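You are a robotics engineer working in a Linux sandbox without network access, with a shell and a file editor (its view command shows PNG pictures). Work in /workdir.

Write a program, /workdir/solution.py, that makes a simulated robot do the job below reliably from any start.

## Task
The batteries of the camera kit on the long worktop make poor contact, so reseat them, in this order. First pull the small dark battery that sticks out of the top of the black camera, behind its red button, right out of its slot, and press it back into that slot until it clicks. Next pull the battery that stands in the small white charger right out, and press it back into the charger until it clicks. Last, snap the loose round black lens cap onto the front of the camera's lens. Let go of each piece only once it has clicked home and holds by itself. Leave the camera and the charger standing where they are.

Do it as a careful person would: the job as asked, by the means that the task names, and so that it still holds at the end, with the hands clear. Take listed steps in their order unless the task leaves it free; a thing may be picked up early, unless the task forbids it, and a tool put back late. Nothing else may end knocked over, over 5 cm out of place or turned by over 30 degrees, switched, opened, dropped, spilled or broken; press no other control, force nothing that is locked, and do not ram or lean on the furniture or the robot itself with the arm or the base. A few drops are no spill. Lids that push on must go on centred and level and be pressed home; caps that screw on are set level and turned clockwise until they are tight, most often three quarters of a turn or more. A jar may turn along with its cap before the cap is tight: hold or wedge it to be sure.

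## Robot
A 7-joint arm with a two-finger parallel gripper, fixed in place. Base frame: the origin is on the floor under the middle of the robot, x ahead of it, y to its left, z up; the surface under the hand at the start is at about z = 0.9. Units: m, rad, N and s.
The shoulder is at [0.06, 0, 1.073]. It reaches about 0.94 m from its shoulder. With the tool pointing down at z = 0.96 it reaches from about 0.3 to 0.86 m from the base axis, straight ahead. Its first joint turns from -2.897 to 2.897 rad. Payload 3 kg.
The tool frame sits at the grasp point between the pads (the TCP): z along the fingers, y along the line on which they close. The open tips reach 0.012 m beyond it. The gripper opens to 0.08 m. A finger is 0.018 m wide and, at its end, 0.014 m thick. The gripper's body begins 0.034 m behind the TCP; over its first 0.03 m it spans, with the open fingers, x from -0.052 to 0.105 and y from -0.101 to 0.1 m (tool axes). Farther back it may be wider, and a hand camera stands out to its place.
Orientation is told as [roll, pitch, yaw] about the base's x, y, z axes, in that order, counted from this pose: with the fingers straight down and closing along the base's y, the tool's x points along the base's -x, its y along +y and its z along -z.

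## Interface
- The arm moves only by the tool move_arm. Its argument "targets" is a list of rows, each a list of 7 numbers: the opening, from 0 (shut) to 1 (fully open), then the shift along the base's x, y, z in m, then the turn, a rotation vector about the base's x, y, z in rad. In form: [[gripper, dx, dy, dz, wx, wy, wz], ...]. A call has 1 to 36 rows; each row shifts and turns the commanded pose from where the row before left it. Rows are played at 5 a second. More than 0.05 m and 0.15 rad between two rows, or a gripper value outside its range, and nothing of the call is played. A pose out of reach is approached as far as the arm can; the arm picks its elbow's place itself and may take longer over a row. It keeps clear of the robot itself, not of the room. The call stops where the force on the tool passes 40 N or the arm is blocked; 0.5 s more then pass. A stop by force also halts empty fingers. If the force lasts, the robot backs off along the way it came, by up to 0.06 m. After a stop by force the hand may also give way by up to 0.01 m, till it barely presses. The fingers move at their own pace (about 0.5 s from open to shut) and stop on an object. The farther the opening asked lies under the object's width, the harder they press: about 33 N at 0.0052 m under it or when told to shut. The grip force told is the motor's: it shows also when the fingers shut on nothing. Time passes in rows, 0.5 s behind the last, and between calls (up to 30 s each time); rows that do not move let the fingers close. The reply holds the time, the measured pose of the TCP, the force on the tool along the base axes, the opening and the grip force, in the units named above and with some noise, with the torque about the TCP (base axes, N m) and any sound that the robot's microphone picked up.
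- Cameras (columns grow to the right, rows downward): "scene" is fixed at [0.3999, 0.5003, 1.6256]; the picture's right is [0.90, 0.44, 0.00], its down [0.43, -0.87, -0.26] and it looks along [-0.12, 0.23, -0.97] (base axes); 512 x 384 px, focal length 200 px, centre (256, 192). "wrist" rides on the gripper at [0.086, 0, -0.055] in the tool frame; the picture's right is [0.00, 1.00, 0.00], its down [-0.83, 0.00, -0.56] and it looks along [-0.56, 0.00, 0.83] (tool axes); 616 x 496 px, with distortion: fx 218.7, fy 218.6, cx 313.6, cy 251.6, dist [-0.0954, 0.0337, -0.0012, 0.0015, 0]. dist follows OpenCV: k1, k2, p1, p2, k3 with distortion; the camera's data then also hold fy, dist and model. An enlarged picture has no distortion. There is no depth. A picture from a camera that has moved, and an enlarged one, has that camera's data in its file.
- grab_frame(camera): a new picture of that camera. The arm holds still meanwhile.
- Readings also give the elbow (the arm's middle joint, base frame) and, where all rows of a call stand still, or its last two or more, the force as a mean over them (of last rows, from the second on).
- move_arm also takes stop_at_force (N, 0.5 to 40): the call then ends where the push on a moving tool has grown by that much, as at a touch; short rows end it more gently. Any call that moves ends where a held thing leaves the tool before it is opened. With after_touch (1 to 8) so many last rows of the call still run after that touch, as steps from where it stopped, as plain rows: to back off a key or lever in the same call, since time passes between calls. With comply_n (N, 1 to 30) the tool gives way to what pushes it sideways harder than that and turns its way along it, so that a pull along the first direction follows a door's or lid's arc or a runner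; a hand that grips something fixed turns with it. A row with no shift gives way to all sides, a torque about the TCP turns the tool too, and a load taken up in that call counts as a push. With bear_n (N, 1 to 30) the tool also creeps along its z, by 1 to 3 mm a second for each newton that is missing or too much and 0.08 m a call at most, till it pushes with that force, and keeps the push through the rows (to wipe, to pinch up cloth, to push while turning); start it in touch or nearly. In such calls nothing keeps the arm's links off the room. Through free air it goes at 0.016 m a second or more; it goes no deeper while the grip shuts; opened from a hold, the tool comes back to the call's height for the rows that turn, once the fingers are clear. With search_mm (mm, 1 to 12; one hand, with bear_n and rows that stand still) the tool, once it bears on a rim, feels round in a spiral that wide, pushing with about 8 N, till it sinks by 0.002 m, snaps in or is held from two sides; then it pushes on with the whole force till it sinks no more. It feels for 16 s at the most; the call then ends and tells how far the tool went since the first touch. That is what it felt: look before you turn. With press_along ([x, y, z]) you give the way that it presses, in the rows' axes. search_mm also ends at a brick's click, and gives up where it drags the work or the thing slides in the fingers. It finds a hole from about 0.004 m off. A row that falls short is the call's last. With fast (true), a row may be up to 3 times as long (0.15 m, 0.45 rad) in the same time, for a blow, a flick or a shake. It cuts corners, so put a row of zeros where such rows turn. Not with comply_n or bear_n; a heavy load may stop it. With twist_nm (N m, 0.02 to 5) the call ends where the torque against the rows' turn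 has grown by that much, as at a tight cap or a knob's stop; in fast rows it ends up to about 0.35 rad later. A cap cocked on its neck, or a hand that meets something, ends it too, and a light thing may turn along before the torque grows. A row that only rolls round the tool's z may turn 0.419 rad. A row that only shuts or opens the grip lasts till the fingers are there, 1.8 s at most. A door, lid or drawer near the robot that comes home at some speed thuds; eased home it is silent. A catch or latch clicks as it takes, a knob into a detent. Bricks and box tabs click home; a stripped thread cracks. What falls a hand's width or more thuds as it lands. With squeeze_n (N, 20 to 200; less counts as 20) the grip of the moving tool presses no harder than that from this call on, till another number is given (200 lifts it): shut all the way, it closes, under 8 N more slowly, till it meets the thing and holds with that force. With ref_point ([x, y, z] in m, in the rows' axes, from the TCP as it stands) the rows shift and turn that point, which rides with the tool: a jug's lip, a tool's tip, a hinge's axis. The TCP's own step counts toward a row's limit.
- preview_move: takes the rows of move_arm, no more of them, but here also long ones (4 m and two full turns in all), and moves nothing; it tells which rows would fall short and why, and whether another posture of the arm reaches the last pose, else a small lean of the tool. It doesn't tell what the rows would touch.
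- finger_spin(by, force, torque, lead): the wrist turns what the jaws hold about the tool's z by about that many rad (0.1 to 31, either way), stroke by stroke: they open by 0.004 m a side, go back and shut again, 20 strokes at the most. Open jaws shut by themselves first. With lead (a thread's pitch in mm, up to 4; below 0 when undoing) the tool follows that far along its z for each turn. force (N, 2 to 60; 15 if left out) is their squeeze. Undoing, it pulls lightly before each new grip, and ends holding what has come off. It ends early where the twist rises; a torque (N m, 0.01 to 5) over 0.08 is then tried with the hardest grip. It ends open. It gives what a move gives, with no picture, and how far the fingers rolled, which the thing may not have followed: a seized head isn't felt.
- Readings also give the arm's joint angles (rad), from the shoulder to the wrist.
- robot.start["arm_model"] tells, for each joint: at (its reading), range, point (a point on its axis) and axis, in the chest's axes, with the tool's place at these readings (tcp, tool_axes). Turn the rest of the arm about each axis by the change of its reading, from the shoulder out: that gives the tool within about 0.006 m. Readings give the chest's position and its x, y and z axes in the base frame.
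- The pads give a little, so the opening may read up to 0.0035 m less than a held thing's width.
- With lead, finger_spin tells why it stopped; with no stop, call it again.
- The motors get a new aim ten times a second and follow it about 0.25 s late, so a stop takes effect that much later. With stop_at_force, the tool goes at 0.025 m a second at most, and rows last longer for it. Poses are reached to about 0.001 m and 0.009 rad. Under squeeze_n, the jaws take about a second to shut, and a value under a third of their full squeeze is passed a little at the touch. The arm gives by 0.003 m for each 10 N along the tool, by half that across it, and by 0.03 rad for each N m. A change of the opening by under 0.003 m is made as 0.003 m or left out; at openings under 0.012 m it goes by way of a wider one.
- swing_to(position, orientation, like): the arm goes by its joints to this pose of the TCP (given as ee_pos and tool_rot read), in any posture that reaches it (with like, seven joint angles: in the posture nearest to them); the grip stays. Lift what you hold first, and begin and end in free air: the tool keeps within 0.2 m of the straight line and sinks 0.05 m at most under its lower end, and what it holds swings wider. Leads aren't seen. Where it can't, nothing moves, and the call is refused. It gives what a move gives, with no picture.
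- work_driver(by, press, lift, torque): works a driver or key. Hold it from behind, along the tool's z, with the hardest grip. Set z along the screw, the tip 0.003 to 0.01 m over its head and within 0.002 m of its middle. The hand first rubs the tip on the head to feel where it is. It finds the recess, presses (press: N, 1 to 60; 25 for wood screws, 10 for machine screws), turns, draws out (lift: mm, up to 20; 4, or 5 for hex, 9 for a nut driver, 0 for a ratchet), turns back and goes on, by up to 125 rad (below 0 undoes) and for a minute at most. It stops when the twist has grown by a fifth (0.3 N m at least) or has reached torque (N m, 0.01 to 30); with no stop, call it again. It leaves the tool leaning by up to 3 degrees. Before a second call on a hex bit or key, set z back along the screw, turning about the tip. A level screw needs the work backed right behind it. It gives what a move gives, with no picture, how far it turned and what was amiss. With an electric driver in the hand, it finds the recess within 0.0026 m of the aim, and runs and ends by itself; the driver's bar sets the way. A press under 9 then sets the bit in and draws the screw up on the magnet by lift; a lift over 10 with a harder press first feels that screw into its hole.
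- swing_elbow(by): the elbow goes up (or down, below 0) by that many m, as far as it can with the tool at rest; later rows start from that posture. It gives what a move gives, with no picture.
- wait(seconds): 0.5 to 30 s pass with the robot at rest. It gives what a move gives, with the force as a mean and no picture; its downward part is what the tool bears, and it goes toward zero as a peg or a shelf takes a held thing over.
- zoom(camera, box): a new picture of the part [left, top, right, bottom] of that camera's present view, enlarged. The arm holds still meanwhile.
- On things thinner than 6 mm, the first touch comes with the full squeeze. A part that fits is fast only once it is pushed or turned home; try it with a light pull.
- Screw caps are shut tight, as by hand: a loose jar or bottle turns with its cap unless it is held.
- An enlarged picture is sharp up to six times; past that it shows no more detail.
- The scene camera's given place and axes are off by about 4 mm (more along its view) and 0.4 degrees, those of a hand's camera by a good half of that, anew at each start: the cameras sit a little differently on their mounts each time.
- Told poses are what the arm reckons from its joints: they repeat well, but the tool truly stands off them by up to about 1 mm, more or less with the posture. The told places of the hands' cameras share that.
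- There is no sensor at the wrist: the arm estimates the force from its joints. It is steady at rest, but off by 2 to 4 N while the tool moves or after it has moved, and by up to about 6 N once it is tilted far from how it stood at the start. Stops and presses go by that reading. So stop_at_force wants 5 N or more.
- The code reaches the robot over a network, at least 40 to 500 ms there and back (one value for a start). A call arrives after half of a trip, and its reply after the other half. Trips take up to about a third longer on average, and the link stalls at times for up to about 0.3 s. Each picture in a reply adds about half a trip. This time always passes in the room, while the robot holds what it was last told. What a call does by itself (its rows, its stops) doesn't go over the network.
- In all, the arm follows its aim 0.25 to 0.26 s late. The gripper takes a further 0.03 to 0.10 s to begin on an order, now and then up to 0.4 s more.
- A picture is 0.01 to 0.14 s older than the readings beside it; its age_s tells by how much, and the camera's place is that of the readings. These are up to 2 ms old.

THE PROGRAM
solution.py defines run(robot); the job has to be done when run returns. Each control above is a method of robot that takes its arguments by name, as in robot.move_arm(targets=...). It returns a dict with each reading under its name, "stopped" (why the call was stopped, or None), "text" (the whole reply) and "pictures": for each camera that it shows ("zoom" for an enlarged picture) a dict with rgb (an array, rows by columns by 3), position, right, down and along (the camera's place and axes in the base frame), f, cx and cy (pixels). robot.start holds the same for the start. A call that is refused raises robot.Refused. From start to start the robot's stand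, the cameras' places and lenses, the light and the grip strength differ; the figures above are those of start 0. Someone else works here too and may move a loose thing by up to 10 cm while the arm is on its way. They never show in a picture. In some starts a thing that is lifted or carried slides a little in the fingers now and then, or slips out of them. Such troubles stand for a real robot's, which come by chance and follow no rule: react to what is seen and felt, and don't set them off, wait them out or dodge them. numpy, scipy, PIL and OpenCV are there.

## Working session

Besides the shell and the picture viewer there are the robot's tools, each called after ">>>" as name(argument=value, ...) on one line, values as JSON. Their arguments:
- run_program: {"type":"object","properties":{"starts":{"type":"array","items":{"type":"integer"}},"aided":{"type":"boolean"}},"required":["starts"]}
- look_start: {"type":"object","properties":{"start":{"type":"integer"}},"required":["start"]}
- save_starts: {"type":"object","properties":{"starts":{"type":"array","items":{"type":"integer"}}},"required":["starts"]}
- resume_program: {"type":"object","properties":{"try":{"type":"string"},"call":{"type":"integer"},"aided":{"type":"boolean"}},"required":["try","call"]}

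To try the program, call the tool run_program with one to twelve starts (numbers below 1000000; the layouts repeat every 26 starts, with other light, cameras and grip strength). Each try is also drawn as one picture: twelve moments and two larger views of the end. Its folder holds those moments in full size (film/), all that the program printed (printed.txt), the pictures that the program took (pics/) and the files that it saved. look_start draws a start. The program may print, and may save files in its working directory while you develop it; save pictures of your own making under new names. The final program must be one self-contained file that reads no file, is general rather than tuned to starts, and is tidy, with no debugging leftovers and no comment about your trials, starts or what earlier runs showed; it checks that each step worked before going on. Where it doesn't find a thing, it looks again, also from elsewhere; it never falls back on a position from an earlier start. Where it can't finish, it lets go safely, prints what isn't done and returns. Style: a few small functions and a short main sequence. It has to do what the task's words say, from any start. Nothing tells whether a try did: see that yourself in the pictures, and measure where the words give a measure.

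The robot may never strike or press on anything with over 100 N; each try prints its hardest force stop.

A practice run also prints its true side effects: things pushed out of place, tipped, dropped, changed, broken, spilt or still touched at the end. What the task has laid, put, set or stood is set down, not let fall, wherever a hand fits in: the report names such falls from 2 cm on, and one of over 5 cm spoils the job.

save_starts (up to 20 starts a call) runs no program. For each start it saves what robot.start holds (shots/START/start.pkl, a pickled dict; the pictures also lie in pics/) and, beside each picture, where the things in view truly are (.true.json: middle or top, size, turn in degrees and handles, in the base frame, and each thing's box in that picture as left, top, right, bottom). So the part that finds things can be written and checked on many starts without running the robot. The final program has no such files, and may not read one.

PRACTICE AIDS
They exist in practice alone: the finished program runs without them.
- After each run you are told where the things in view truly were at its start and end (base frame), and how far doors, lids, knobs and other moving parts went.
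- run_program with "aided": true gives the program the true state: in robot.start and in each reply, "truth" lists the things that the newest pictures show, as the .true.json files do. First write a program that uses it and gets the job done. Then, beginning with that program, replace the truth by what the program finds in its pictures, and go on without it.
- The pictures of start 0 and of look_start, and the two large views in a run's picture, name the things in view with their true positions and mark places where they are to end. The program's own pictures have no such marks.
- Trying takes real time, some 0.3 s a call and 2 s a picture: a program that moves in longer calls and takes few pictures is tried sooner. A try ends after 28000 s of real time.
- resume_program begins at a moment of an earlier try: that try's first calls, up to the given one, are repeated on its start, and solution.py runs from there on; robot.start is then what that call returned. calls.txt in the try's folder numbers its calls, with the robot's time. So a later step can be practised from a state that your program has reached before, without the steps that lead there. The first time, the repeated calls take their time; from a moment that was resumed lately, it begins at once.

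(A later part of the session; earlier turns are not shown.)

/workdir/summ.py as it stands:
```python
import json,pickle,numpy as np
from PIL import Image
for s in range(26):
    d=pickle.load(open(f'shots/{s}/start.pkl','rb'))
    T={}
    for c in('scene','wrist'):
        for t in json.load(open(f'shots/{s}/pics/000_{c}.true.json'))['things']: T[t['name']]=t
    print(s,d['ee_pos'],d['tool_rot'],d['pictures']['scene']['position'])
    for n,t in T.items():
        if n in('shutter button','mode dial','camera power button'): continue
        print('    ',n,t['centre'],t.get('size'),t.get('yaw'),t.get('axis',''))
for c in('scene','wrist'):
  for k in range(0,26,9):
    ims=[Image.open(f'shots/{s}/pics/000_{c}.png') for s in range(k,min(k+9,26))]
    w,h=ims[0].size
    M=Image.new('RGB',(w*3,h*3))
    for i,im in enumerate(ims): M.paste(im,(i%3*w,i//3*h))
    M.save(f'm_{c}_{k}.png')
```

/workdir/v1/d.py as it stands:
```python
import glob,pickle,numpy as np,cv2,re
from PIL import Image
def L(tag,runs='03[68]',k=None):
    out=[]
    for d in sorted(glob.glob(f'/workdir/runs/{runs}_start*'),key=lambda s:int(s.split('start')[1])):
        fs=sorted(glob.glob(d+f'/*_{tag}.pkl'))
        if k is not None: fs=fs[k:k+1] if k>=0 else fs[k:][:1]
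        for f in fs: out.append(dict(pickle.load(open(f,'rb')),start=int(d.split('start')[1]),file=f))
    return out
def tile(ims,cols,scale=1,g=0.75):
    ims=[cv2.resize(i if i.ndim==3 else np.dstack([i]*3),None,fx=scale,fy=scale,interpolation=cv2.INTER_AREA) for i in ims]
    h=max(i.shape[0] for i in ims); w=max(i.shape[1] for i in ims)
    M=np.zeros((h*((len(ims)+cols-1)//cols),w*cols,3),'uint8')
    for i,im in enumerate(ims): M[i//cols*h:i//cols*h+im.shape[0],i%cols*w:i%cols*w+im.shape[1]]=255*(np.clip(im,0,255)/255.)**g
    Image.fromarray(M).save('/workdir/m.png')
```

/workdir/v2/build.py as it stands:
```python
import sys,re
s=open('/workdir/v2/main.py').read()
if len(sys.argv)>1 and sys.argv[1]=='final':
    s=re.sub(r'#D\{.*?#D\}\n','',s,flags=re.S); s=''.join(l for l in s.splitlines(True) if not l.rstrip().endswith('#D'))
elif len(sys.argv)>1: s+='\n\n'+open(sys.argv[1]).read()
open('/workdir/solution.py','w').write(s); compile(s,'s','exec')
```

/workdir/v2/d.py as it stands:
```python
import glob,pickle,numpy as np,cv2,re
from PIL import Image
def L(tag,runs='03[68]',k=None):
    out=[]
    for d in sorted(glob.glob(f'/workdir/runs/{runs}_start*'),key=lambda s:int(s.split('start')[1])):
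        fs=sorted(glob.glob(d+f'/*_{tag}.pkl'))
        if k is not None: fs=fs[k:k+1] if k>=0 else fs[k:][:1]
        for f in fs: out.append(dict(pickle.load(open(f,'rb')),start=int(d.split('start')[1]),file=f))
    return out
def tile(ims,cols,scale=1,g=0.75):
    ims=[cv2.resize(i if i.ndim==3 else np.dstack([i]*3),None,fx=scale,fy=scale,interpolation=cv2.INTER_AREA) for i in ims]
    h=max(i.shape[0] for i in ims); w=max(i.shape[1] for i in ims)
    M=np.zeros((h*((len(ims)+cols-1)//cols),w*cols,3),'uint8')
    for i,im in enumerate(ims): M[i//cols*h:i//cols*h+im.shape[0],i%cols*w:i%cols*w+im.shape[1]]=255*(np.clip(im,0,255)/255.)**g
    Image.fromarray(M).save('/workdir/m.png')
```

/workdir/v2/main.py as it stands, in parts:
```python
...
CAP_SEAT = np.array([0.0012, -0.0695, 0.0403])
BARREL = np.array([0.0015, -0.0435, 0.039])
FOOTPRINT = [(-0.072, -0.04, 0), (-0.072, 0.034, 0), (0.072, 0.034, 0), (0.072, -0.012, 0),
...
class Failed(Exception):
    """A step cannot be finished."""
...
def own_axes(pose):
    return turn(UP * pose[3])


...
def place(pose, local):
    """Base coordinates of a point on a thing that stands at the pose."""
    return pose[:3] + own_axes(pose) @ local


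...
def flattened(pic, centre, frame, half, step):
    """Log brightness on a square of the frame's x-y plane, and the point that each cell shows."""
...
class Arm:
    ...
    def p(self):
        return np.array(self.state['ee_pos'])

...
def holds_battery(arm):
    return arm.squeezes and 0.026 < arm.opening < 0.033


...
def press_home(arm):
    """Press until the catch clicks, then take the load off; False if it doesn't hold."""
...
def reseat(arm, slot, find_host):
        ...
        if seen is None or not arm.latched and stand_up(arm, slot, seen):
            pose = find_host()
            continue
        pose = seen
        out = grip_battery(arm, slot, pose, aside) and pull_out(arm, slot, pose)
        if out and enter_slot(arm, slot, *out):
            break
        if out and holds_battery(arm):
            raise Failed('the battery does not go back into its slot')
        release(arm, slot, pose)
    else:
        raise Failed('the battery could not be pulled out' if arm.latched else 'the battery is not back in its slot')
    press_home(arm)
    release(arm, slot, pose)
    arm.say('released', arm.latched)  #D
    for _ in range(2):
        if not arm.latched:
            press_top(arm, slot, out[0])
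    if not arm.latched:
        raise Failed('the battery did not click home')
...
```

>>> run_program(starts=[81,82,83,84,85,86,87,88,89,90,91,92])

```text
start 81: the program ran to its end; ended at 192 s after 137 calls; force stops 0; side effects: none; picture: runs/092_start81/film.png
truly, at the start (base frame, m): camera middle [0.31, 0.676, 0.948], turned 0.0 degrees; battery charger middle [0.1, 0.726, 0.921], turned 0.0 degrees; lens focus ring middle [0.312, 0.632, 0.937], turned to 0.0 degrees (shut 0.0, open 90.0); spare battery middle [0.1, 0.732, 0.947], turned 0.0 degrees; camera battery middle [0.261, 0.699, 0.962], turned 0.0 degrees
truly, at the end (base frame, m): camera middle [0.308, 0.681, 0.948], turned 0.0 degrees; battery charger middle [0.1, 0.727, 0.921], turned 0.0 degrees; lens focus ring middle [0.309, 0.637, 0.937], turned to 6.5 degrees (shut 0.0, open 90.0); lens cap middle [0.309, 0.615, 0.937], turned 180.0 degrees; shutter button middle [0.255, 0.654, 0.973], slid to -0.0 (shut 0.0, open 0.002); camera power button middle [0.255, 0.677, 0.973], slid to -0.0 (shut 0.0, open 0.002); mode dial middle [0.352, 0.692, 0.978], turned to 0.0 degrees (shut 0.0, open 200.0); camera battery middle [0.259, 0.705, 0.963], turned 0.0 degrees; spare battery middle [0.1, 0.733, 0.948], turned 0.0 degrees; top drawer middle [0.368, 0.528, 0.769], slid to 0.0 (shut 0.0, open 0.475); teaspoon middle [0.58, 0.61, 0.907], turned 10.0 degrees; battery charger cord middle [0.118, 0.9, 0.935]; second drawer middle [0.368, 0.528, 0.628], slid to 0.0 (shut 0.0, open 0.475)
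truly, parts that move: lens focus ring turns from 0 (shut) to 90 (open) degrees: 0 at the start, 0 to 6.5 on the way, 6.5 at the end; mode dial turns from 0 (shut) to 200 (open) degrees: 0 at the start, 0 to 0 on the way, 0 at the end; top drawer slides from 0 (shut) to 475 (open) mm: 0 at the start, 0 to 0 on the way, 0 at the end; shutter button slides from 0 (shut) to 2 (open) mm: -0 at the start, -0 to -0 on the way, -0 at the end; camera power button slides from 0 (shut) to 2 (open) mm: -0 at the start, -0 to -0 on the way, -0 at the end; second drawer slides from 0 (shut) to 475 (open) mm: 0 at the start, 0 to 0 on the way, 0 at the end; kettle lid turns from 0 (shut) to 82 (open) degrees: -0 at the start, -0 to -0 on the way, -0 at the end; third drawer slides from 0 (shut) to 475 (open) mm: 0 at the start, 0 to 0 on the way, 0 at the end

start 82: the program ran to its end; ended at 125 s after 105 calls; force stops 0; side effects: none; picture: runs/092_start82/film.png
truly, at the start (base frame, m): camera middle [0.36, 0.626, 0.948], turned 0.0 degrees; battery charger middle [0.15, 0.676, 0.921], turned 0.0 degrees; lens focus ring middle [0.362, 0.582, 0.937], turned to 0.0 degrees (shut 0.0, open 90.0)
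truly, at the end (base frame, m): camera middle [0.361, 0.628, 0.948], turned 1.0 degrees; battery charger middle [0.15, 0.676, 0.921], turned 0.0 degrees; lens focus ring middle [0.363, 0.584, 0.937], turned to 0.7 degrees (shut 0.0, open 90.0); lens cap middle [0.364, 0.562, 0.937], turned 1.0 degrees; shutter button middle [0.309, 0.6, 0.973], slid to -0.0 (shut 0.0, open 0.002); camera power button middle [0.309, 0.623, 0.973], slid to -0.0 (shut 0.0, open 0.002); mode dial middle [0.405, 0.64, 0.978], turned to 0.0 degrees (shut 0.0, open 200.0); camera battery middle [0.312, 0.651, 0.963], turned 1.0 degrees; spare battery middle [0.149, 0.682, 0.948], turned 0.0 degrees; top drawer middle [0.418, 0.478, 0.769], slid to 0.0 (shut 0.0, open 0.475); teaspoon middle [0.63, 0.56, 0.907], turned 10.0 degrees; battery charger cord middle [0.168, 0.85, 0.935]; second drawer middle [0.418, 0.478, 0.628], slid to 0.0 (shut 0.0, open 0.475)
truly, parts that move: lens focus ring turns from 0 (shut) to 90 (open) degrees: 0 at the start, 0 to 0.8 on the way, 0.7 at the end; shutter button slides from 0 (shut) to 2 (open) mm: -0 at the start, -0 to -0 on the way, -0 at the end; camera power button slides from 0 (shut) to 2 (open) mm: -0 at the start, -0 to -0 on the way, -0 at the end; mode dial turns from 0 (shut) to 200 (open) degrees: 0 at the start, 0 to 0 on the way, 0 at the end; top drawer slides from 0 (shut) to 475 (open) mm: 0 at the start, 0 to 0 on the way, 0 at the end; second drawer slides from 0 (shut) to 475 (open) mm: 0 at the start, 0 to 0 on the way, 0 at the end; kettle lid turns from 0 (shut) to 82 (open) degrees: -0 at the start, -0 to -0 on the way, -0 at the end; kettle switch turns from 0 (shut) to 14 (open) degrees: 0 at the start, 0 to 0 on the way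, 0 at the end

start 83: the program ran to its end; ended at 130 s after 97 calls; force stops 0; side effects: none; picture: runs/092_start83/film.png
truly, at the start (base frame, m): camera middle [0.676, -0.36, 0.948], turned -90.0 degrees; battery charger middle [0.726, -0.15, 0.921], turned -90.0 degrees; lens focus ring middle [0.632, -0.362, 0.937], turned to 0.0 degrees (shut 0.0, open 90.0); camera battery middle [0.699, -0.311, 0.962], turned -90.0 degrees; mode dial middle [0.687, -0.404, 0.978], turned to 0.0 degrees (shut 0.0, open 200.0); spare battery middle [0.732, -0.15, 0.947], turned -90.0 degrees; lens cap middle [0.5, -0.55, 0.905], turned -90.0 degrees
truly, at the end (base frame, m): camera middle [0.678, -0.361, 0.948], turned -89.0 degrees; battery charger middle [0.726, -0.15, 0.921], turned -90.0 degrees; lens focus ring middle [0.635, -0.364, 0.937], turned to 0.8 degrees (shut 0.0, open 90.0); lens cap middle [0.613, -0.364, 0.937], turned -89.0 degrees; shutter button middle [0.651, -0.31, 0.973], slid to -0.0 (shut 0.0, open 0.002); camera power button middle [0.673, -0.309, 0.973], slid to -0.0 (shut 0.0, open 0.002); mode dial middle [0.69, -0.405, 0.978], turned to 0.0 degrees (shut 0.0, open 200.0); camera battery middle [0.701, -0.312, 0.963], turned -89.0 degrees; spare battery middle [0.732, -0.15, 0.948], turned -90.0 degrees; top drawer middle [0.528, -0.418, 0.769], slid to 0.0 (shut 0.0, open 0.475); teaspoon middle [0.61, -0.63, 0.907], turned -80.0 degrees; battery charger cord middle [0.9, -0.169, 0.935]; second drawer middle [0.528, -0.418, 0.628], slid to 0.0 (shut 0.0, open 0.475)
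truly, parts that move: lens focus ring turns from 0 (shut) to 90 (open) degrees: 0 at the start, 0 to 0.9 on the way, 0.8 at the end; mode dial turns from 0 (shut) to 200 (open) degrees: 0 at the start, 0 to 0 on the way, 0 at the end; top drawer slides from 0 (shut) to 475 (open) mm: 0 at the start, 0 to 0 on the way, 0 at the end; shutter button slides from 0 (shut) to 2 (open) mm: -0 at the start, -0 to -0 on the way, -0 at the end; camera power button slides from 0 (shut) to 2 (open) mm: -0 at the start, -0 to -0 on the way, -0 at the end; second drawer slides from 0 (shut) to 475 (open) mm: 0 at the start, 0 to 0 on the way, 0 at the end; kettle lid turns from 0 (shut) to 82 (open) degrees: -0 at the start, -0 to -0 on the way, -0 at the end; kettle switch turns from 0 (shut) to 14 (open) degrees: 0 at the start, 0 to 0 on the way, 0 at the end

start 84: the program ran to its end; ended at 227 s after 140 calls; force stops 0; side effects: none; picture: runs/092_start84/film.png
truly, at the start (base frame, m): camera middle [0.31, 0.726, 0.948], turned 0.0 degrees; battery charger middle [0.1, 0.776, 0.921], turned 0.0 degrees; lens focus ring middle [0.312, 0.682, 0.937], turned to 0.0 degrees (shut 0.0, open 90.0); lens cap middle [0.5, 0.55, 0.905], turned 0.0 degrees
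truly, at the end (base frame, m): camera middle [0.311, 0.727, 0.948], turned 0.0 degrees; battery charger middle [0.1, 0.777, 0.921], turned 0.0 degrees; lens focus ring middle [0.312, 0.683, 0.937], turned to 0.7 degrees (shut 0.0, open 90.0); lens cap middle [0.312, 0.661, 0.937], turned 0.0 degrees; shutter button middle [0.259, 0.7, 0.973], slid to -0.0 (shut 0.0, open 0.002); camera power button middle [0.259, 0.723, 0.973], slid to -0.0 (shut 0.0, open 0.002); mode dial middle [0.355, 0.737, 0.978], turned to 0.0 degrees (shut 0.0, open 200.0); camera battery middle [0.262, 0.751, 0.963], turned 1.0 degrees; spare battery middle [0.1, 0.784, 0.948], turned 0.0 degrees; teaspoon middle [0.58, 0.66, 0.907], turned 10.0 degrees; battery charger cord middle [0.118, 0.95, 0.935]
truly, parts that move: lens focus ring turns from 0 (shut) to 90 (open) degrees: 0 at the start, 0 to 0.7 on the way, 0.7 at the end; mode dial turns from 0 (shut) to 200 (open) degrees: 0 at the start, 0 to 0 on the way, 0 at the end; top drawer slides from 0 (shut) to 475 (open) mm: 0 at the start, 0 to 0 on the way, 0 at the end; shutter button slides from 0 (shut) to 2 (open) mm: -0 at the start, -0 to -0 on the way, -0 at the end; camera power button slides from 0 (shut) to 2 (open) mm: -0 at the start, -0 to -0 on the way, -0 at the end; second drawer slides from 0 (shut) to 475 (open) mm: 0 at the start, 0 to 0 on the way, 0 at the end; kettle lid turns from 0 (shut) to 82 (open) degrees: -0 at the start, -0 to -0 on the way, -0 at the end; kettle switch turns from 0 (shut) to 14 (open) degrees: 0 at the start, 0 to 0 on the way, 0 at the end

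start 85: the program ran to its end; ended at 137 s after 100 calls; force stops 0; side effects: none; picture: runs/092_start85/film.png
truly, at the start (base frame, m): camera middle [0.31, 0.676, 0.948], turned 0.0 degrees; battery charger middle [0.1, 0.726, 0.921], turned 0.0 degrees; lens focus ring middle [0.312, 0.632, 0.937], turned to 0.0 degrees (shut 0.0, open 90.0); lens cap middle [0.5, 0.5, 0.905], turned 0.0 degrees
truly, at the end (base frame, m): camera middle [0.309, 0.679, 0.948], turned 2.0 degrees; battery charger middle [0.099, 0.726, 0.921], turned 0.0 degrees; lens focus ring middle [0.313, 0.635, 0.937], turned to 0.8 degrees (shut 0.0, open 90.0); lens cap middle [0.314, 0.613, 0.937], turned 2.0 degrees; shutter button middle [0.258, 0.65, 0.973], slid to -0.0 (shut 0.0, open 0.002); camera power button middle [0.257, 0.673, 0.973], slid to -0.0 (shut 0.0, open 0.002); mode dial middle [0.353, 0.692, 0.978], turned to 0.0 degrees (shut 0.0, open 200.0); camera battery middle [0.26, 0.701, 0.963], turned 2.0 degrees; spare battery middle [0.099, 0.733, 0.948], turned 0.0 degrees; top drawer middle [0.368, 0.528, 0.769], slid to 0.0 (shut 0.0, open 0.475); teaspoon middle [0.58, 0.61, 0.907], turned 10.0 degrees; battery charger cord middle [0.118, 0.9, 0.935]; second drawer middle [0.368, 0.528, 0.628], slid to 0.0 (shut 0.0, open 0.475)
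truly, parts that move: lens focus ring turns from 0 (shut) to 90 (open) degrees: 0 at the start, 0 to 0.9 on the way, 0.8 at the end; shutter button slides from 0 (shut) to 2 (open) mm: -0 at the start, -0 to -0 on the way, -0 at the end; camera power button slides from 0 (shut) to 2 (open) mm: -0 at the start, -0 to -0 on the way, -0 at the end; mode dial turns from 0 (shut) to 200 (open) degrees: 0 at the start, 0 to 0 on the way, 0 at the end; top drawer slides from 0 (shut) to 475 (open) mm: 0 at the start, 0 to 0 on the way, 0 at the end; second drawer slides from 0 (shut) to 475 (open) mm: 0 at the start, 0 to 0 on the way, 0 at the end; kettle lid turns from 0 (shut) to 82 (open) degrees: -0 at the start, -0 to -0 on the way, -0 at the end; kettle switch turns from 0 (shut) to 14 (open) degrees: 0 at the start, 0 to 0 on the way, 0 at the end

start 86: the program ran to its end; ended at 162 s after 107 calls; force stops 0; side effects: none; picture: runs/092_start86/film.png
truly, at the start (base frame, m): camera middle [0.36, 0.626, 0.948], turned 0.0 degrees; battery charger middle [0.15, 0.676, 0.921], turned 0.0 degrees; lens focus ring middle [0.362, 0.582, 0.937], turned to 0.0 degrees (shut 0.0, open 90.0); lens cap middle [0.55, 0.45, 0.905], turned 0.0 degrees; shutter button middle [0.308, 0.599, 0.973], slid to -0.0 (shut 0.0, open 0.002); mode dial middle [0.404, 0.637, 0.978], turned to 0.0 degrees (shut 0.0, open 200.0); camera power button middle [0.308, 0.622, 0.973], slid to -0.0 (shut 0.0, open 0.002)
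truly, at the end (base frame, m): camera middle [0.361, 0.628, 0.948], turned 0.0 degrees; battery charger middle [0.15, 0.676, 0.921], turned 0.0 degrees; lens focus ring middle [0.363, 0.584, 0.937], turned to 0.6 degrees (shut 0.0, open 90.0); lens cap middle [0.363, 0.562, 0.937], turned 0.0 degrees; shutter button middle [0.309, 0.601, 0.973], slid to -0.0 (shut 0.0, open 0.002); camera power button middle [0.309, 0.624, 0.973], slid to -0.0 (shut 0.0, open 0.002); mode dial middle [0.405, 0.639, 0.978], turned to 0.0 degrees (shut 0.0, open 200.0); camera battery middle [0.312, 0.652, 0.963], turned 0.0 degrees; spare battery middle [0.15, 0.683, 0.948], turned 0.0 degrees; top drawer middle [0.418, 0.478, 0.769], slid to 0.0 (shut 0.0, open 0.475); teaspoon middle [0.63, 0.56, 0.907], turned 10.0 degrees; battery charger cord middle [0.169, 0.85, 0.935]; second drawer middle [0.418, 0.478, 0.628], slid to 0.0 (shut 0.0, open 0.475)
truly, parts that move: lens focus ring turns from 0 (shut) to 90 (open) degrees: 0 at the start, 0 to 0.6 on the way, 0.6 at the end; shutter button slides from 0 (shut) to 2 (open) mm: -0 at the start, -0 to -0 on the way, -0 at the end; mode dial turns from 0 (shut) to 200 (open) degrees: 0 at the start, 0 to 0 on the way, 0 at the end; camera power button slides from 0 (shut) to 2 (open) mm: -0 at the start, -0 to -0 on the way, -0 at the end; top drawer slides from 0 (shut) to 475 (open) mm: 0 at the start, 0 to 0 on the way, 0 at the end; second drawer slides from 0 (shut) to 475 (open) mm: 0 at the start, 0 to 0 on the way, 0 at the end; kettle lid turns from 0 (shut) to 82 (open) degrees: -0 at the start, -0 to -0 on the way, -0 at the end; third drawer slides from 0 (shut) to 475 (open) mm: 0 at the start, 0 to 0 on the way, 0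 at the end

start 87: the program ran to its end; ended at 139 s after 119 calls; force stops 0; side effects: none; picture: runs/092_start87/film.png
truly, at the start (base frame, m): camera middle [0.676, -0.36, 0.948], turned -90.0 degrees; battery charger middle [0.726, -0.15, 0.921], turned -90.0 degrees; lens focus ring middle [0.632, -0.362, 0.937], turned to 0.0 degrees (shut 0.0, open 90.0); lens cap middle [0.5, -0.55, 0.905], turned -90.0 degrees
truly, at the end (base frame, m): camera middle [0.676, -0.361, 0.948], turned -90.0 degrees; battery charger middle [0.727, -0.15, 0.921], turned -90.0 degrees; lens focus ring middle [0.633, -0.363, 0.937], turned to 0.7 degrees (shut 0.0, open 90.0); lens cap middle [0.611, -0.363, 0.937], turned -90.0 degrees; shutter button middle [0.649, -0.309, 0.973], slid to -0.0 (shut 0.0, open 0.002); camera power button middle [0.672, -0.309, 0.973], slid to -0.0 (shut 0.0, open 0.002); mode dial middle [0.688, -0.405, 0.978], turned to 0.0 degrees (shut 0.0, open 200.0); camera battery middle [0.7, -0.312, 0.963], turned -89.0 degrees; spare battery middle [0.733, -0.15, 0.948], turned -90.0 degrees; top drawer middle [0.528, -0.418, 0.769], slid to 0.0 (shut 0.0, open 0.475); teaspoon middle [0.61, -0.63, 0.907], turned -80.0 degrees; battery charger cord middle [0.9, -0.169, 0.935]
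truly, parts that move: lens focus ring turns from 0 (shut) to 90 (open) degrees: 0 at the start, 0 to 0.7 on the way, 0.7 at the end; shutter button slides from 0 (shut) to 2 (open) mm: -0 at the start, -0 to -0 on the way, -0 at the end; mode dial turns from 0 (shut) to 200 (open) degrees: 0 at the start, 0 to 0 on the way, 0 at the end; top drawer slides from 0 (shut) to 475 (open) mm: 0 at the start, 0 to 0 on the way, 0 at the end; camera power button slides from 0 (shut) to 2 (open) mm: -0 at the start, -0 to -0 on the way, -0 at the end; second drawer slides from 0 (shut) to 475 (open) mm: 0 at the start, 0 to 0 on the way, 0 at the end; kettle lid turns from 0 (shut) to 82 (open) degrees: -0 at the start, -0 to -0 on the way, -0 at the end

start 88: the program ran to its end; ended at 135 s after 101 calls; force stops 0; side effects: none; picture: runs/092_start88/film.png
truly, at the start (base frame, m): camera middle [0.31, 0.726, 0.948], turned 0.0 degrees; battery charger middle [0.1, 0.776, 0.921], turned 0.0 degrees; lens focus ring middle [0.312, 0.682, 0.937], turned to 0.0 degrees (shut 0.0, open 90.0); shutter button middle [0.258, 0.699, 0.973], slid to -0.0 (shut 0.0, open 0.002); camera power button middle [0.258, 0.722, 0.973], slid to -0.0 (shut 0.0, open 0.002); camera battery middle [0.261, 0.749, 0.962], turned 0.0 degrees; mode dial middle [0.354, 0.737, 0.978], turned to 0.0 degrees (shut 0.0, open 200.0); spare battery middle [0.1, 0.782, 0.947], turned 0.0 degrees
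truly, at the end (base frame, m): camera middle [0.309, 0.728, 0.948], turned 1.0 degrees; battery charger middle [0.1, 0.777, 0.921], turned 0.0 degrees; lens focus ring middle [0.312, 0.685, 0.937], turned to 0.9 degrees (shut 0.0, open 90.0); lens cap middle [0.313, 0.663, 0.937], turned 1.0 degrees; shutter button middle [0.258, 0.7, 0.973], slid to -0.0 (shut 0.0, open 0.002); camera power button middle [0.257, 0.723, 0.973], slid to -0.0 (shut 0.0, open 0.002); mode dial middle [0.353, 0.74, 0.978], turned to 0.0 degrees (shut 0.0, open 200.0); camera battery middle [0.26, 0.751, 0.963], turned 1.0 degrees; spare battery middle [0.1, 0.784, 0.948], turned 0.0 degrees; top drawer middle [0.368, 0.578, 0.769], slid to 0.0 (shut 0.0, open 0.475); teaspoon middle [0.58, 0.66, 0.907], turned 10.0 degrees; battery charger cord middle [0.118, 0.951, 0.935]; second drawer middle [0.368, 0.578, 0.628], slid to 0.0 (shut 0.0, open 0.475)
truly, parts that move: lens focus ring turns from 0 (shut) to 90 (open) degrees: 0 at the start, 0 to 1 on the way, 0.9 at the end; shutter button slides from 0 (shut) to 2 (open) mm: -0 at the start, -0 to -0 on the way, -0 at the end; camera power button slides from 0 (shut) to 2 (open) mm: -0 at the start, -0 to -0 on the way, -0 at the end; mode dial turns from 0 (shut) to 200 (open) degrees: 0 at the start, 0 to 0 on the way, 0 at the end; top drawer slides from 0 (shut) to 475 (open) mm: 0 at the start, 0 to 0 on the way, 0 at the end; second drawer slides from 0 (shut) to 475 (open) mm: 0 at the start, 0 to 0 on the way, 0 at the end; kettle lid turns from 0 (shut) to 82 (open) degrees: -0 at the start, -0 to -0 on the way, -0 at the end; kettle switch turns from 0 (shut) to 14 (open) degrees: 0 at the start, 0 to 0 on the way, 0 at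 the end

start 89: the program ran to its end; ended at 139 s after 97 calls; force stops 0; side effects: none; picture: runs/092_start89/film.png
truly, at the start (base frame, m): camera middle [0.31, 0.676, 0.948], turned 0.0 degrees; battery charger middle [0.1, 0.726, 0.921], turned 0.0 degrees; lens focus ring middle [0.312, 0.632, 0.937], turned to 0.0 degrees (shut 0.0, open 90.0); spare battery middle [0.1, 0.732, 0.947], turned 0.0 degrees; shutter button middle [0.258, 0.649, 0.973], slid to -0.0 (shut 0.0, open 0.002); camera battery middle [0.261, 0.699, 0.962], turned 0.0 degrees; tea towel middle [-0.202, 0.74, 0.903], its own corners [[-0.316, 0.573, 0.901], [-0.311, 0.575, 0.903], [-0.312, 0.582, 0.904], [-0.312, 0.586, 0.906]], 27% lying open; mode dial middle [0.354, 0.687, 0.978], turned to 0.0 degrees (shut 0.0, open 200.0); jar of coffee beans middle [-0.01, 0.949, 1.342], turned 1.0 degrees
truly, at the end (base frame, m): camera middle [0.308, 0.68, 0.948], turned 1.0 degrees; battery charger middle [0.099, 0.726, 0.921], turned 0.0 degrees; lens focus ring middle [0.311, 0.636, 0.937], turned to 1.2 degrees (shut 0.0, open 90.0); lens cap middle [0.311, 0.614, 0.937], turned 1.0 degrees; shutter button middle [0.257, 0.652, 0.973], slid to -0.0 (shut 0.0, open 0.002); camera power button middle [0.256, 0.675, 0.973], slid to -0.0 (shut 0.0, open 0.002); mode dial middle [0.352, 0.691, 0.978], turned to 0.0 degrees (shut 0.0, open 200.0); camera battery middle [0.259, 0.703, 0.963], turned 1.0 degrees; spare battery middle [0.099, 0.732, 0.948], turned 0.0 degrees; top drawer middle [0.368, 0.528, 0.769], slid to 0.0 (shut 0.0, open 0.475); teaspoon middle [0.58, 0.61, 0.907], turned 10.0 degrees; battery charger cord middle [0.118, 0.9, 0.935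]; second drawer middle [0.368, 0.528, 0.628], slid to 0.0 (shut 0.0, open 0.475)
truly, parts that move: lens focus ring turns from 0 (shut) to 90 (open) degrees: 0 at the start, 0 to 1.2 on the way, 1.2 at the end; shutter button slides from 0 (shut) to 2 (open) mm: -0 at the start, -0 to -0 on the way, -0 at the end; mode dial turns from 0 (shut) to 200 (open) degrees: 0 at the start, 0 to 0 on the way, 0 at the end; top drawer slides from 0 (shut) to 475 (open) mm: 0 at the start, 0 to 0 on the way, 0 at the end; camera power button slides from 0 (shut) to 2 (open) mm: -0 at the start, -0 to -0 on the way, -0 at the end; second drawer slides from 0 (shut) to 475 (open) mm: 0 at the start, 0 to 0 on the way, 0 at the end; kettle lid turns from 0 (shut) to 82 (open) degrees: -0 at the start, -0 to -0 on the way, -0 at the end; kettle switch turns from 0 (shut) to 14 (open) degrees: 0 at the start, 0 to 0 on the way, 0 at the end

start 90: the program ran to its end; ended at 167 s after 106 calls; force stops 0; side effects: none; picture: runs/092_start90/film.png
truly, at the start (base frame, m): camera middle [0.36, 0.626, 0.948], turned 0.0 degrees; battery charger middle [0.15, 0.676, 0.921], turned 0.0 degrees; lens focus ring middle [0.362, 0.582, 0.937], turned to 0.0 degrees (shut 0.0, open 90.0); shutter button middle [0.308, 0.599, 0.973], slid to -0.0 (shut 0.0, open 0.002); camera power button middle [0.308, 0.622, 0.973], slid to -0.0 (shut 0.0, open 0.002); mode dial middle [0.404, 0.637, 0.978], turned to 0.0 degrees (shut 0.0, open 200.0); camera battery middle [0.311, 0.649, 0.962], turned 0.0 degrees; lens cap middle [0.55, 0.45, 0.905], turned 0.0 degrees; spare battery middle [0.15, 0.682, 0.947], turned 0.0 degrees
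truly, at the end (base frame, m): camera middle [0.36, 0.629, 0.948], turned 1.0 degrees; battery charger middle [0.149, 0.676, 0.921], turned 0.0 degrees; lens focus ring middle [0.363, 0.585, 0.937], turned to 0.7 degrees (shut 0.0, open 90.0); lens cap middle [0.363, 0.564, 0.937], turned 1.0 degrees; shutter button middle [0.309, 0.602, 0.973], slid to -0.0 (shut 0.0, open 0.002); camera power button middle [0.308, 0.624, 0.973], slid to -0.0 (shut 0.0, open 0.002); mode dial middle [0.404, 0.641, 0.978], turned to 0.0 degrees (shut 0.0, open 200.0); camera battery middle [0.311, 0.652, 0.963], turned 1.0 degrees; spare battery middle [0.149, 0.682, 0.948], turned 0.0 degrees; top drawer middle [0.418, 0.478, 0.769], slid to 0.0 (shut 0.0, open 0.475); teaspoon middle [0.63, 0.56, 0.907], turned 10.0 degrees; battery charger cord middle [0.168, 0.85, 0.935]; second drawer middle [0.418, 0.478, 0.628], slid to 0.0 (shut 0.0, open 0.475)
truly, parts that move: lens focus ring turns from 0 (shut) to 90 (open) degrees: 0 at the start, 0 to 0.7 on the way, 0.7 at the end; shutter button slides from 0 (shut) to 2 (open) mm: -0 at the start, -0 to -0 on the way, -0 at the end; camera power button slides from 0 (shut) to 2 (open) mm: -0 at the start, -0 to -0 on the way, -0 at the end; mode dial turns from 0 (shut) to 200 (open) degrees: 0 at the start, 0 to 0 on the way, 0 at the end; top drawer slides from 0 (shut) to 475 (open) mm: 0 at the start, 0 to 0 on the way, 0 at the end; second drawer slides from 0 (shut) to 475 (open) mm: 0 at the start, 0 to 0 on the way, 0 at the end; kettle lid turns from 0 (shut) to 82 (open) degrees: -0 at the start, -0 to -0 on the way, -0 at the end; kettle switch turns from 0 (shut) to 14 (open) degrees: 0 at the start, 0 to 0 on the way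, 0 at the end

start 91: the program ran to its end; ended at 179 s after 119 calls; force stops 0; side effects: none; picture: runs/092_start91/film.png
truly, at the start (base frame, m): camera middle [0.676, -0.36, 0.948], turned -90.0 degrees; battery charger middle [0.726, -0.15, 0.921], turned -90.0 degrees; lens focus ring middle [0.632, -0.362, 0.937], turned to 0.0 degrees (shut 0.0, open 90.0); lens cap middle [0.5, -0.55, 0.905], turned -90.0 degrees
truly, at the end (base frame, m): camera middle [0.676, -0.362, 0.948], turned -90.0 degrees; battery charger middle [0.726, -0.151, 0.921], turned -90.0 degrees; lens focus ring middle [0.633, -0.364, 0.937], turned to 2.7 degrees (shut 0.0, open 90.0); lens cap middle [0.611, -0.364, 0.937], turned -90.0 degrees; shutter button middle [0.65, -0.31, 0.973], slid to -0.0 (shut 0.0, open 0.002); camera power button middle [0.673, -0.31, 0.973], slid to -0.0 (shut 0.0, open 0.002); mode dial middle [0.687, -0.406, 0.978], turned to 0.0 degrees (shut 0.0, open 200.0); camera battery middle [0.701, -0.313, 0.963], turned -90.0 degrees; spare battery middle [0.733, -0.151, 0.948], turned -90.0 degrees; top drawer middle [0.528, -0.418, 0.769], slid to 0.0 (shut 0.0, open 0.475); teaspoon middle [0.61, -0.63, 0.907], turned -80.0 degrees; battery charger cord middle [0.9, -0.169, 0.935]
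truly, parts that move: lens focus ring turns from 0 (shut) to 90 (open) degrees: 0 at the start, 0 to 2.8 on the way, 2.7 at the end; shutter button slides from 0 (shut) to 2 (open) mm: -0 at the start, -0 to -0 on the way, -0 at the end; mode dial turns from 0 (shut) to 200 (open) degrees: 0 at the start, 0 to 0 on the way, 0 at the end; top drawer slides from 0 (shut) to 475 (open) mm: 0 at the start, 0 to 0 on the way, 0 at the end; camera power button slides from 0 (shut) to 2 (open) mm: -0 at the start, -0 to -0 on the way, -0 at the end; second drawer slides from 0 (shut) to 475 (open) mm: 0 at the start, 0 to 0 on the way, 0 at the end; kettle lid turns from 0 (shut) to 82 (open) degrees: -0 at the start, -0 to -0 on the way, -0 at the end; kettle switch turns from 0 (shut) to 14 (open) degrees: 0 at the start, 0 to 0 on the way, 0 at the end

start 92: the program ran to its end; ended at 145 s after 108 calls; force stops 0; side effects: none; picture: runs/092_start92/film.png
truly, at the start (base frame, m): camera middle [0.31, 0.726, 0.948], turned 0.0 degrees; battery charger middle [0.1, 0.776, 0.921], turned 0.0 degrees; lens focus ring middle [0.312, 0.682, 0.937], turned to 0.0 degrees (shut 0.0, open 90.0)
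truly, at the end (base frame, m): camera middle [0.31, 0.729, 0.948], turned 0.0 degrees; battery charger middle [0.1, 0.776, 0.921], turned 0.0 degrees; lens focus ring middle [0.311, 0.685, 0.937], turned to 0.8 degrees (shut 0.0, open 90.0); lens cap middle [0.311, 0.663, 0.937], turned 0.0 degrees; shutter button middle [0.257, 0.702, 0.973], slid to -0.0 (shut 0.0, open 0.002); camera power button middle [0.258, 0.725, 0.973], slid to -0.0 (shut 0.0, open 0.002); mode dial middle [0.354, 0.739, 0.978], turned to 0.0 degrees (shut 0.0, open 200.0); camera battery middle [0.261, 0.753, 0.963], turned -1.0 degrees; spare battery middle [0.1, 0.782, 0.948], turned 0.0 degrees; top drawer middle [0.368, 0.578, 0.769], slid to 0.0 (shut 0.0, open 0.475); teaspoon middle [0.58, 0.66, 0.907], turned 10.0 degrees; battery charger cord middle [0.119, 0.95, 0.935]; second drawer middle [0.368, 0.578, 0.628], slid to 0.0 (shut 0.0, open 0.475)
truly, parts that move: lens focus ring turns from 0 (shut) to 90 (open) degrees: 0 at the start, 0 to 0.8 on the way, 0.8 at the end; mode dial turns from 0 (shut) to 200 (open) degrees: 0 at the start, 0 to 0 on the way, 0 at the end; top drawer slides from 0 (shut) to 475 (open) mm: 0 at the start, 0 to 0 on the way, 0 at the end; shutter button slides from 0 (shut) to 2 (open) mm: -0 at the start, -0 to -0 on the way, -0 at the end; camera power button slides from 0 (shut) to 2 (open) mm: -0 at the start, -0 to -0 on the way, -0 at the end; second drawer slides from 0 (shut) to 475 (open) mm: 0 at the start, 0 to 0 on the way, 0 at the end; kettle lid turns from 0 (shut) to 82 (open) degrees: -0 at the start, -0 to -0 on the way, -0 at the end
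```

```bash
cd /workdir/v2; python summ.py 092
```

```text
81 192s in; seat [0.3 -0.1 0.7] F 0.5; in; f(0.9,-0.5); off [-1.8 25.9 0.0] 1.3; T(-0.3,-0.2); DONE
82 125s survey 3.7 [-1.0 1.1 -7.5 -2.1 -0.0 0.2]; enter [0.8 -0.3 28.7] 0.0291; arrow [-0.4 0.8 4.0]; in; in; T(0.8,-1.3); DONE
83 130s seat [-0.8 0.8 -1.2] F 3.0; in; seat [-0.8 0.6 -1.0] F 1.8; in; lens 3 -1.0; T(0.6,-1.1); DONE
84 227s <pull_out:stopped in row 5: the held thing left the tool; the>; tilt 56.0; faces 0.0147 17.5 [7.3 25.7 0.5]; rim [-0.4 -7.2 0.0]; tilt 0.0; seat [-0.1 0.6 0.9] F 0.5; in; in; T(0.2,-1.8); DONE
85 137s in; in; inhand [1.1 0.5 -2.3]; T(1.4,-1.6); DONE
86 162s seat [-0.3 0.3 2.7] F -0.5; in; in; inhand [1.5 -0.3 -4.5]; T(0.1,-1.0); DONE
87 138s survey 3.1 [-0.3 1.6 -6.2 -1.2 0.1 0.2]; seat [0.0 0.0 1.9] F 2.1; lever -0.13 False; lifted [-2.4 -1.3 0.0] False 0.0293; hover [-1.5 -2.7 0.0]; tilt 0.0; seat [-0.2 0.8 0.9] F 1.5; in; seat [0.4 0.5 1.0] F 2.1; in; T(0.3,-1.7); DONE
88 135s in; in; T(0.0,-1.7); DONE
89 139s seat [-0.4 0.1 0.8] F 2.0; in; seat [-0.0 0.2 1.1] F 3.5; in; T(-0.6,-0.4); DONE
90 166s enter [0.5 -0.2 29.0] 0.0293; arrow [-0.1 0.9 4.0]; in; in; T(0.6,-1.5); DONE
91 179s seat [-0.5 -0.3 1.6] F -0.3; lever -0.13 False; lifted [-2.2 0.3 0.0] False 0.0295; hover [-1.9 -2.2 0.0]; tilt 0.0; in; in; T(0.2,-1.9); DONE
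92 145s enter [0.2 -0.7 28.7] 0.0294; arrow [0.3 0.8 4.0]; enter [1.5 0.4 28.3] 0.0294; <enter_slot:stopped in row 2: it sank and bears again, or is >; search [-0.4 0.2 0.0] 0.0294; in; T(0.5,-0.7); DONE
```

```bash
cd /workdir/v2; cat ../runs/092_start81/log.txt | tail -22; cat ../runs/092_start91/log.txt | tail -12; python - <<'E'
import sys; sys.path.insert(0,'/workdir/v2')
from d import *
ims=[p['rgb'] for p in L('survey_camera','092') if p['start']==86][:3]+[p['rgb'] for p in L('aim_at_lens','092') if p['start']==86][:1]
tile(ims,2,1.0,0.55)
E
```

```text
82s #13 [press_home:snap] press 10.0 F 14.4 True
86s #13 released True
91s #14 lens 3 -0.5 
91s #14 off [0.0, 20.0, 0.0] 0.0
98s #14 barrel 0.0589
104s #15 lens 3 -0.6 
104s #15 off [-1.2, 0.6, -0.1] -0.8
110s #17 examine lens cap [496.5, 494.5, 909.0] True
117s #17 capgrip [499.5, 500.5, 900.0] True 130.0 0.0573
127s #18 inhand [1.1, 0.3, 0.1]
129s #18 tap False [0.9, 19.0, -0.5] [0.3, 1.0, -0.2]
152s #19 lens 3 -0.5 
152s #19 off [-1.8, 25.9, 0.0] 1.3
158s #19 barrel 0.0589
164s #20 lens 3 -0.3 
164s #20 off [-1.0, 1.8, 0.2] -0.8
170s #22 examine lens cap [493.8, 500.2, 909.0] True
177s #22 capgrip [497.6, 499.6, 900.0] True 130.0 0.0573
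186s #23 inhand [-0.6, 0.6, 0.1]
188s #23 [tap_on:snap] tap True [-0.3, 19.7, -0.2] [0.5, -0.4, -1.6]
190s #24 on [-1.1, 0.3, -0.0] True
192s #24 DONE
127s #17 released True
133s #18 lens 3 -0.7 
133s #18 off [0.0, 20.0, 0.0] 0.0
140s #18 barrel 0.059
147s #19 lens 3 -0.7 
147s #19 off [-0.4, 0.4, -0.0] 0.2
154s #21 examine lens cap [499.6, -547.2, 909.0] True
162s #21 capgrip [499.3, -550.0, 900.0] True 130.0 0.0574
172s #22 inhand [1.9, -0.1, 0.7]
174s #22 [tap_on:snap] tap True [0.2, 19.5, -1.9] [-5.2, -0.6, -4.7]
177s #23 on [2.4, 0.3, 0.0] True
179s #23 DONE
```

View /workdir/m.png

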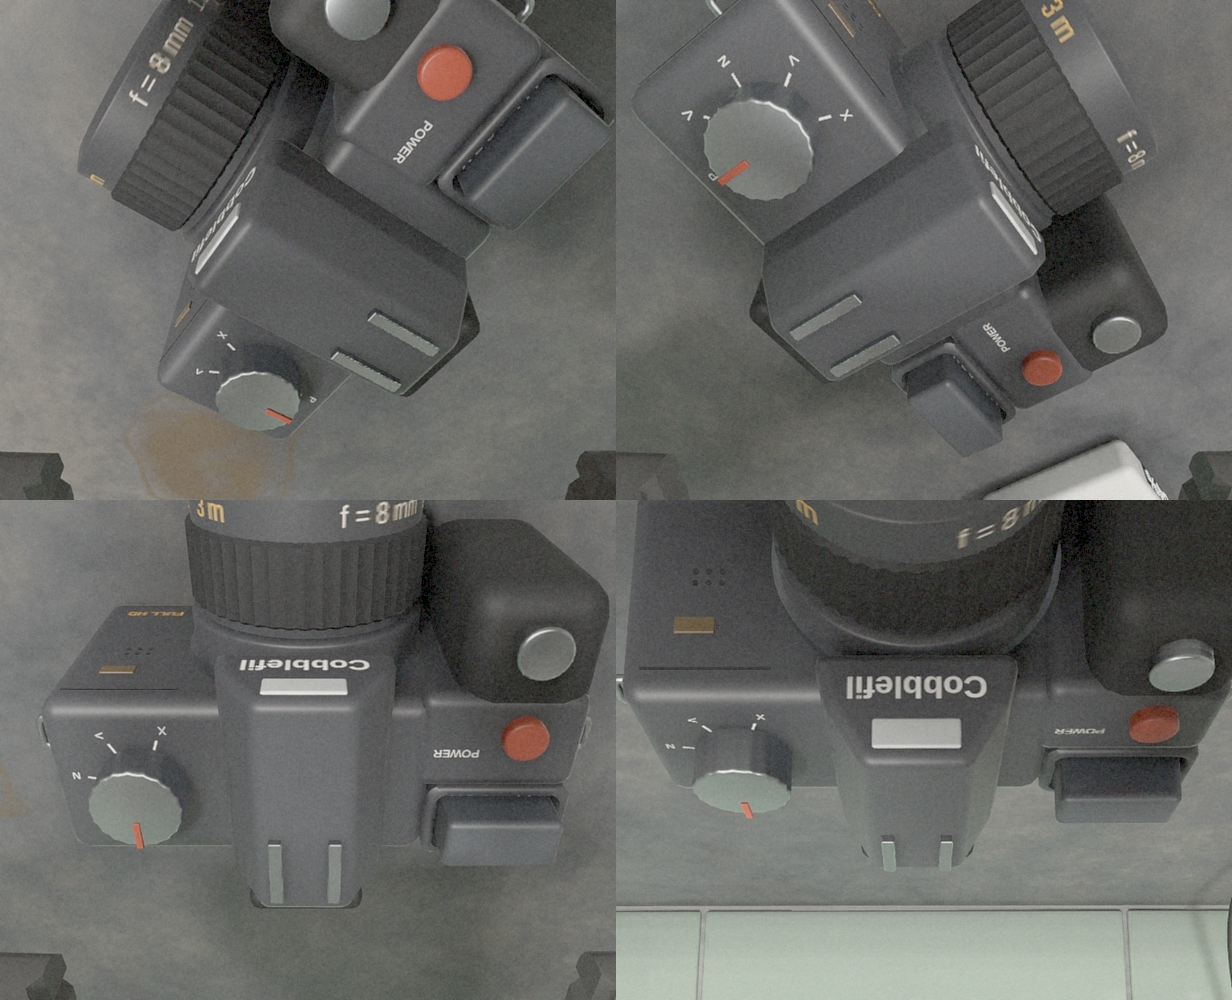

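```bash
cd /workdir/v2; cat > e1.py <<'E'
import sys; sys.path.insert(0,'/workdir/v2')
from d import *
from main import *
ims=[]
for st in (86,82):
  for pic in [p for p in L('survey_camera','092') if p['start']==st][:2]:
    pose=np.array([0.36,0.626,0.9,0])
    im,grid=flattened(pic,place(pose,[0.0015,-0.05,0.0655]),own_axes(pose),0.025,0.0001)
    im=np.dstack([((np.exp(im)-10)[::-1]*2).clip(0,255)]*3).astype('u1').copy()
    for y in range(-70,-29,5):
        r=int(250-(y+50)*10); cv2.line(im,(240,r),(260,r),(255,0,0),1); cv2.putText(im,str(y),(265,r+4),0,0.4,(255,255,0))
    ims.append(im)
tile(ims,2,1,1)
E
python e1.py
```

```text
(no output)
```

View /workdir/m.png

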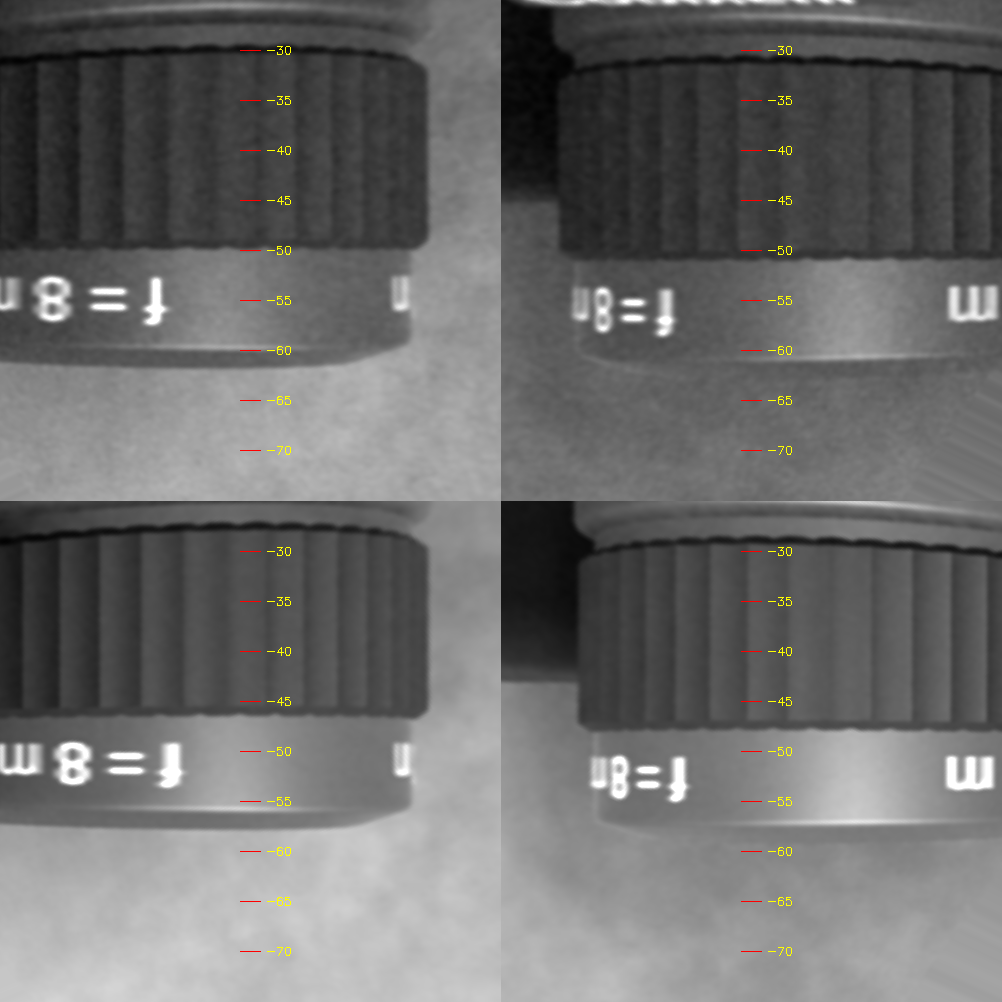

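```bash
cd /workdir/v2; python - <<'E'
s=open('main.py').read()
s=s.replace("BARREL = np.array([0.0015, -0.0435, 0.039])","BARREL = np.array([0.0015, -0.0515, 0.038])")
s=s.replace('''            raise Failed('the battery does not go back into its slot')
        release''','''            raise Failed('the battery does not go back into its slot')
        if holds_battery(arm):
            press_home(arm)
        release''')
open('main.py','w').write(s)
E
python build.py
```

```text
(no output)
```

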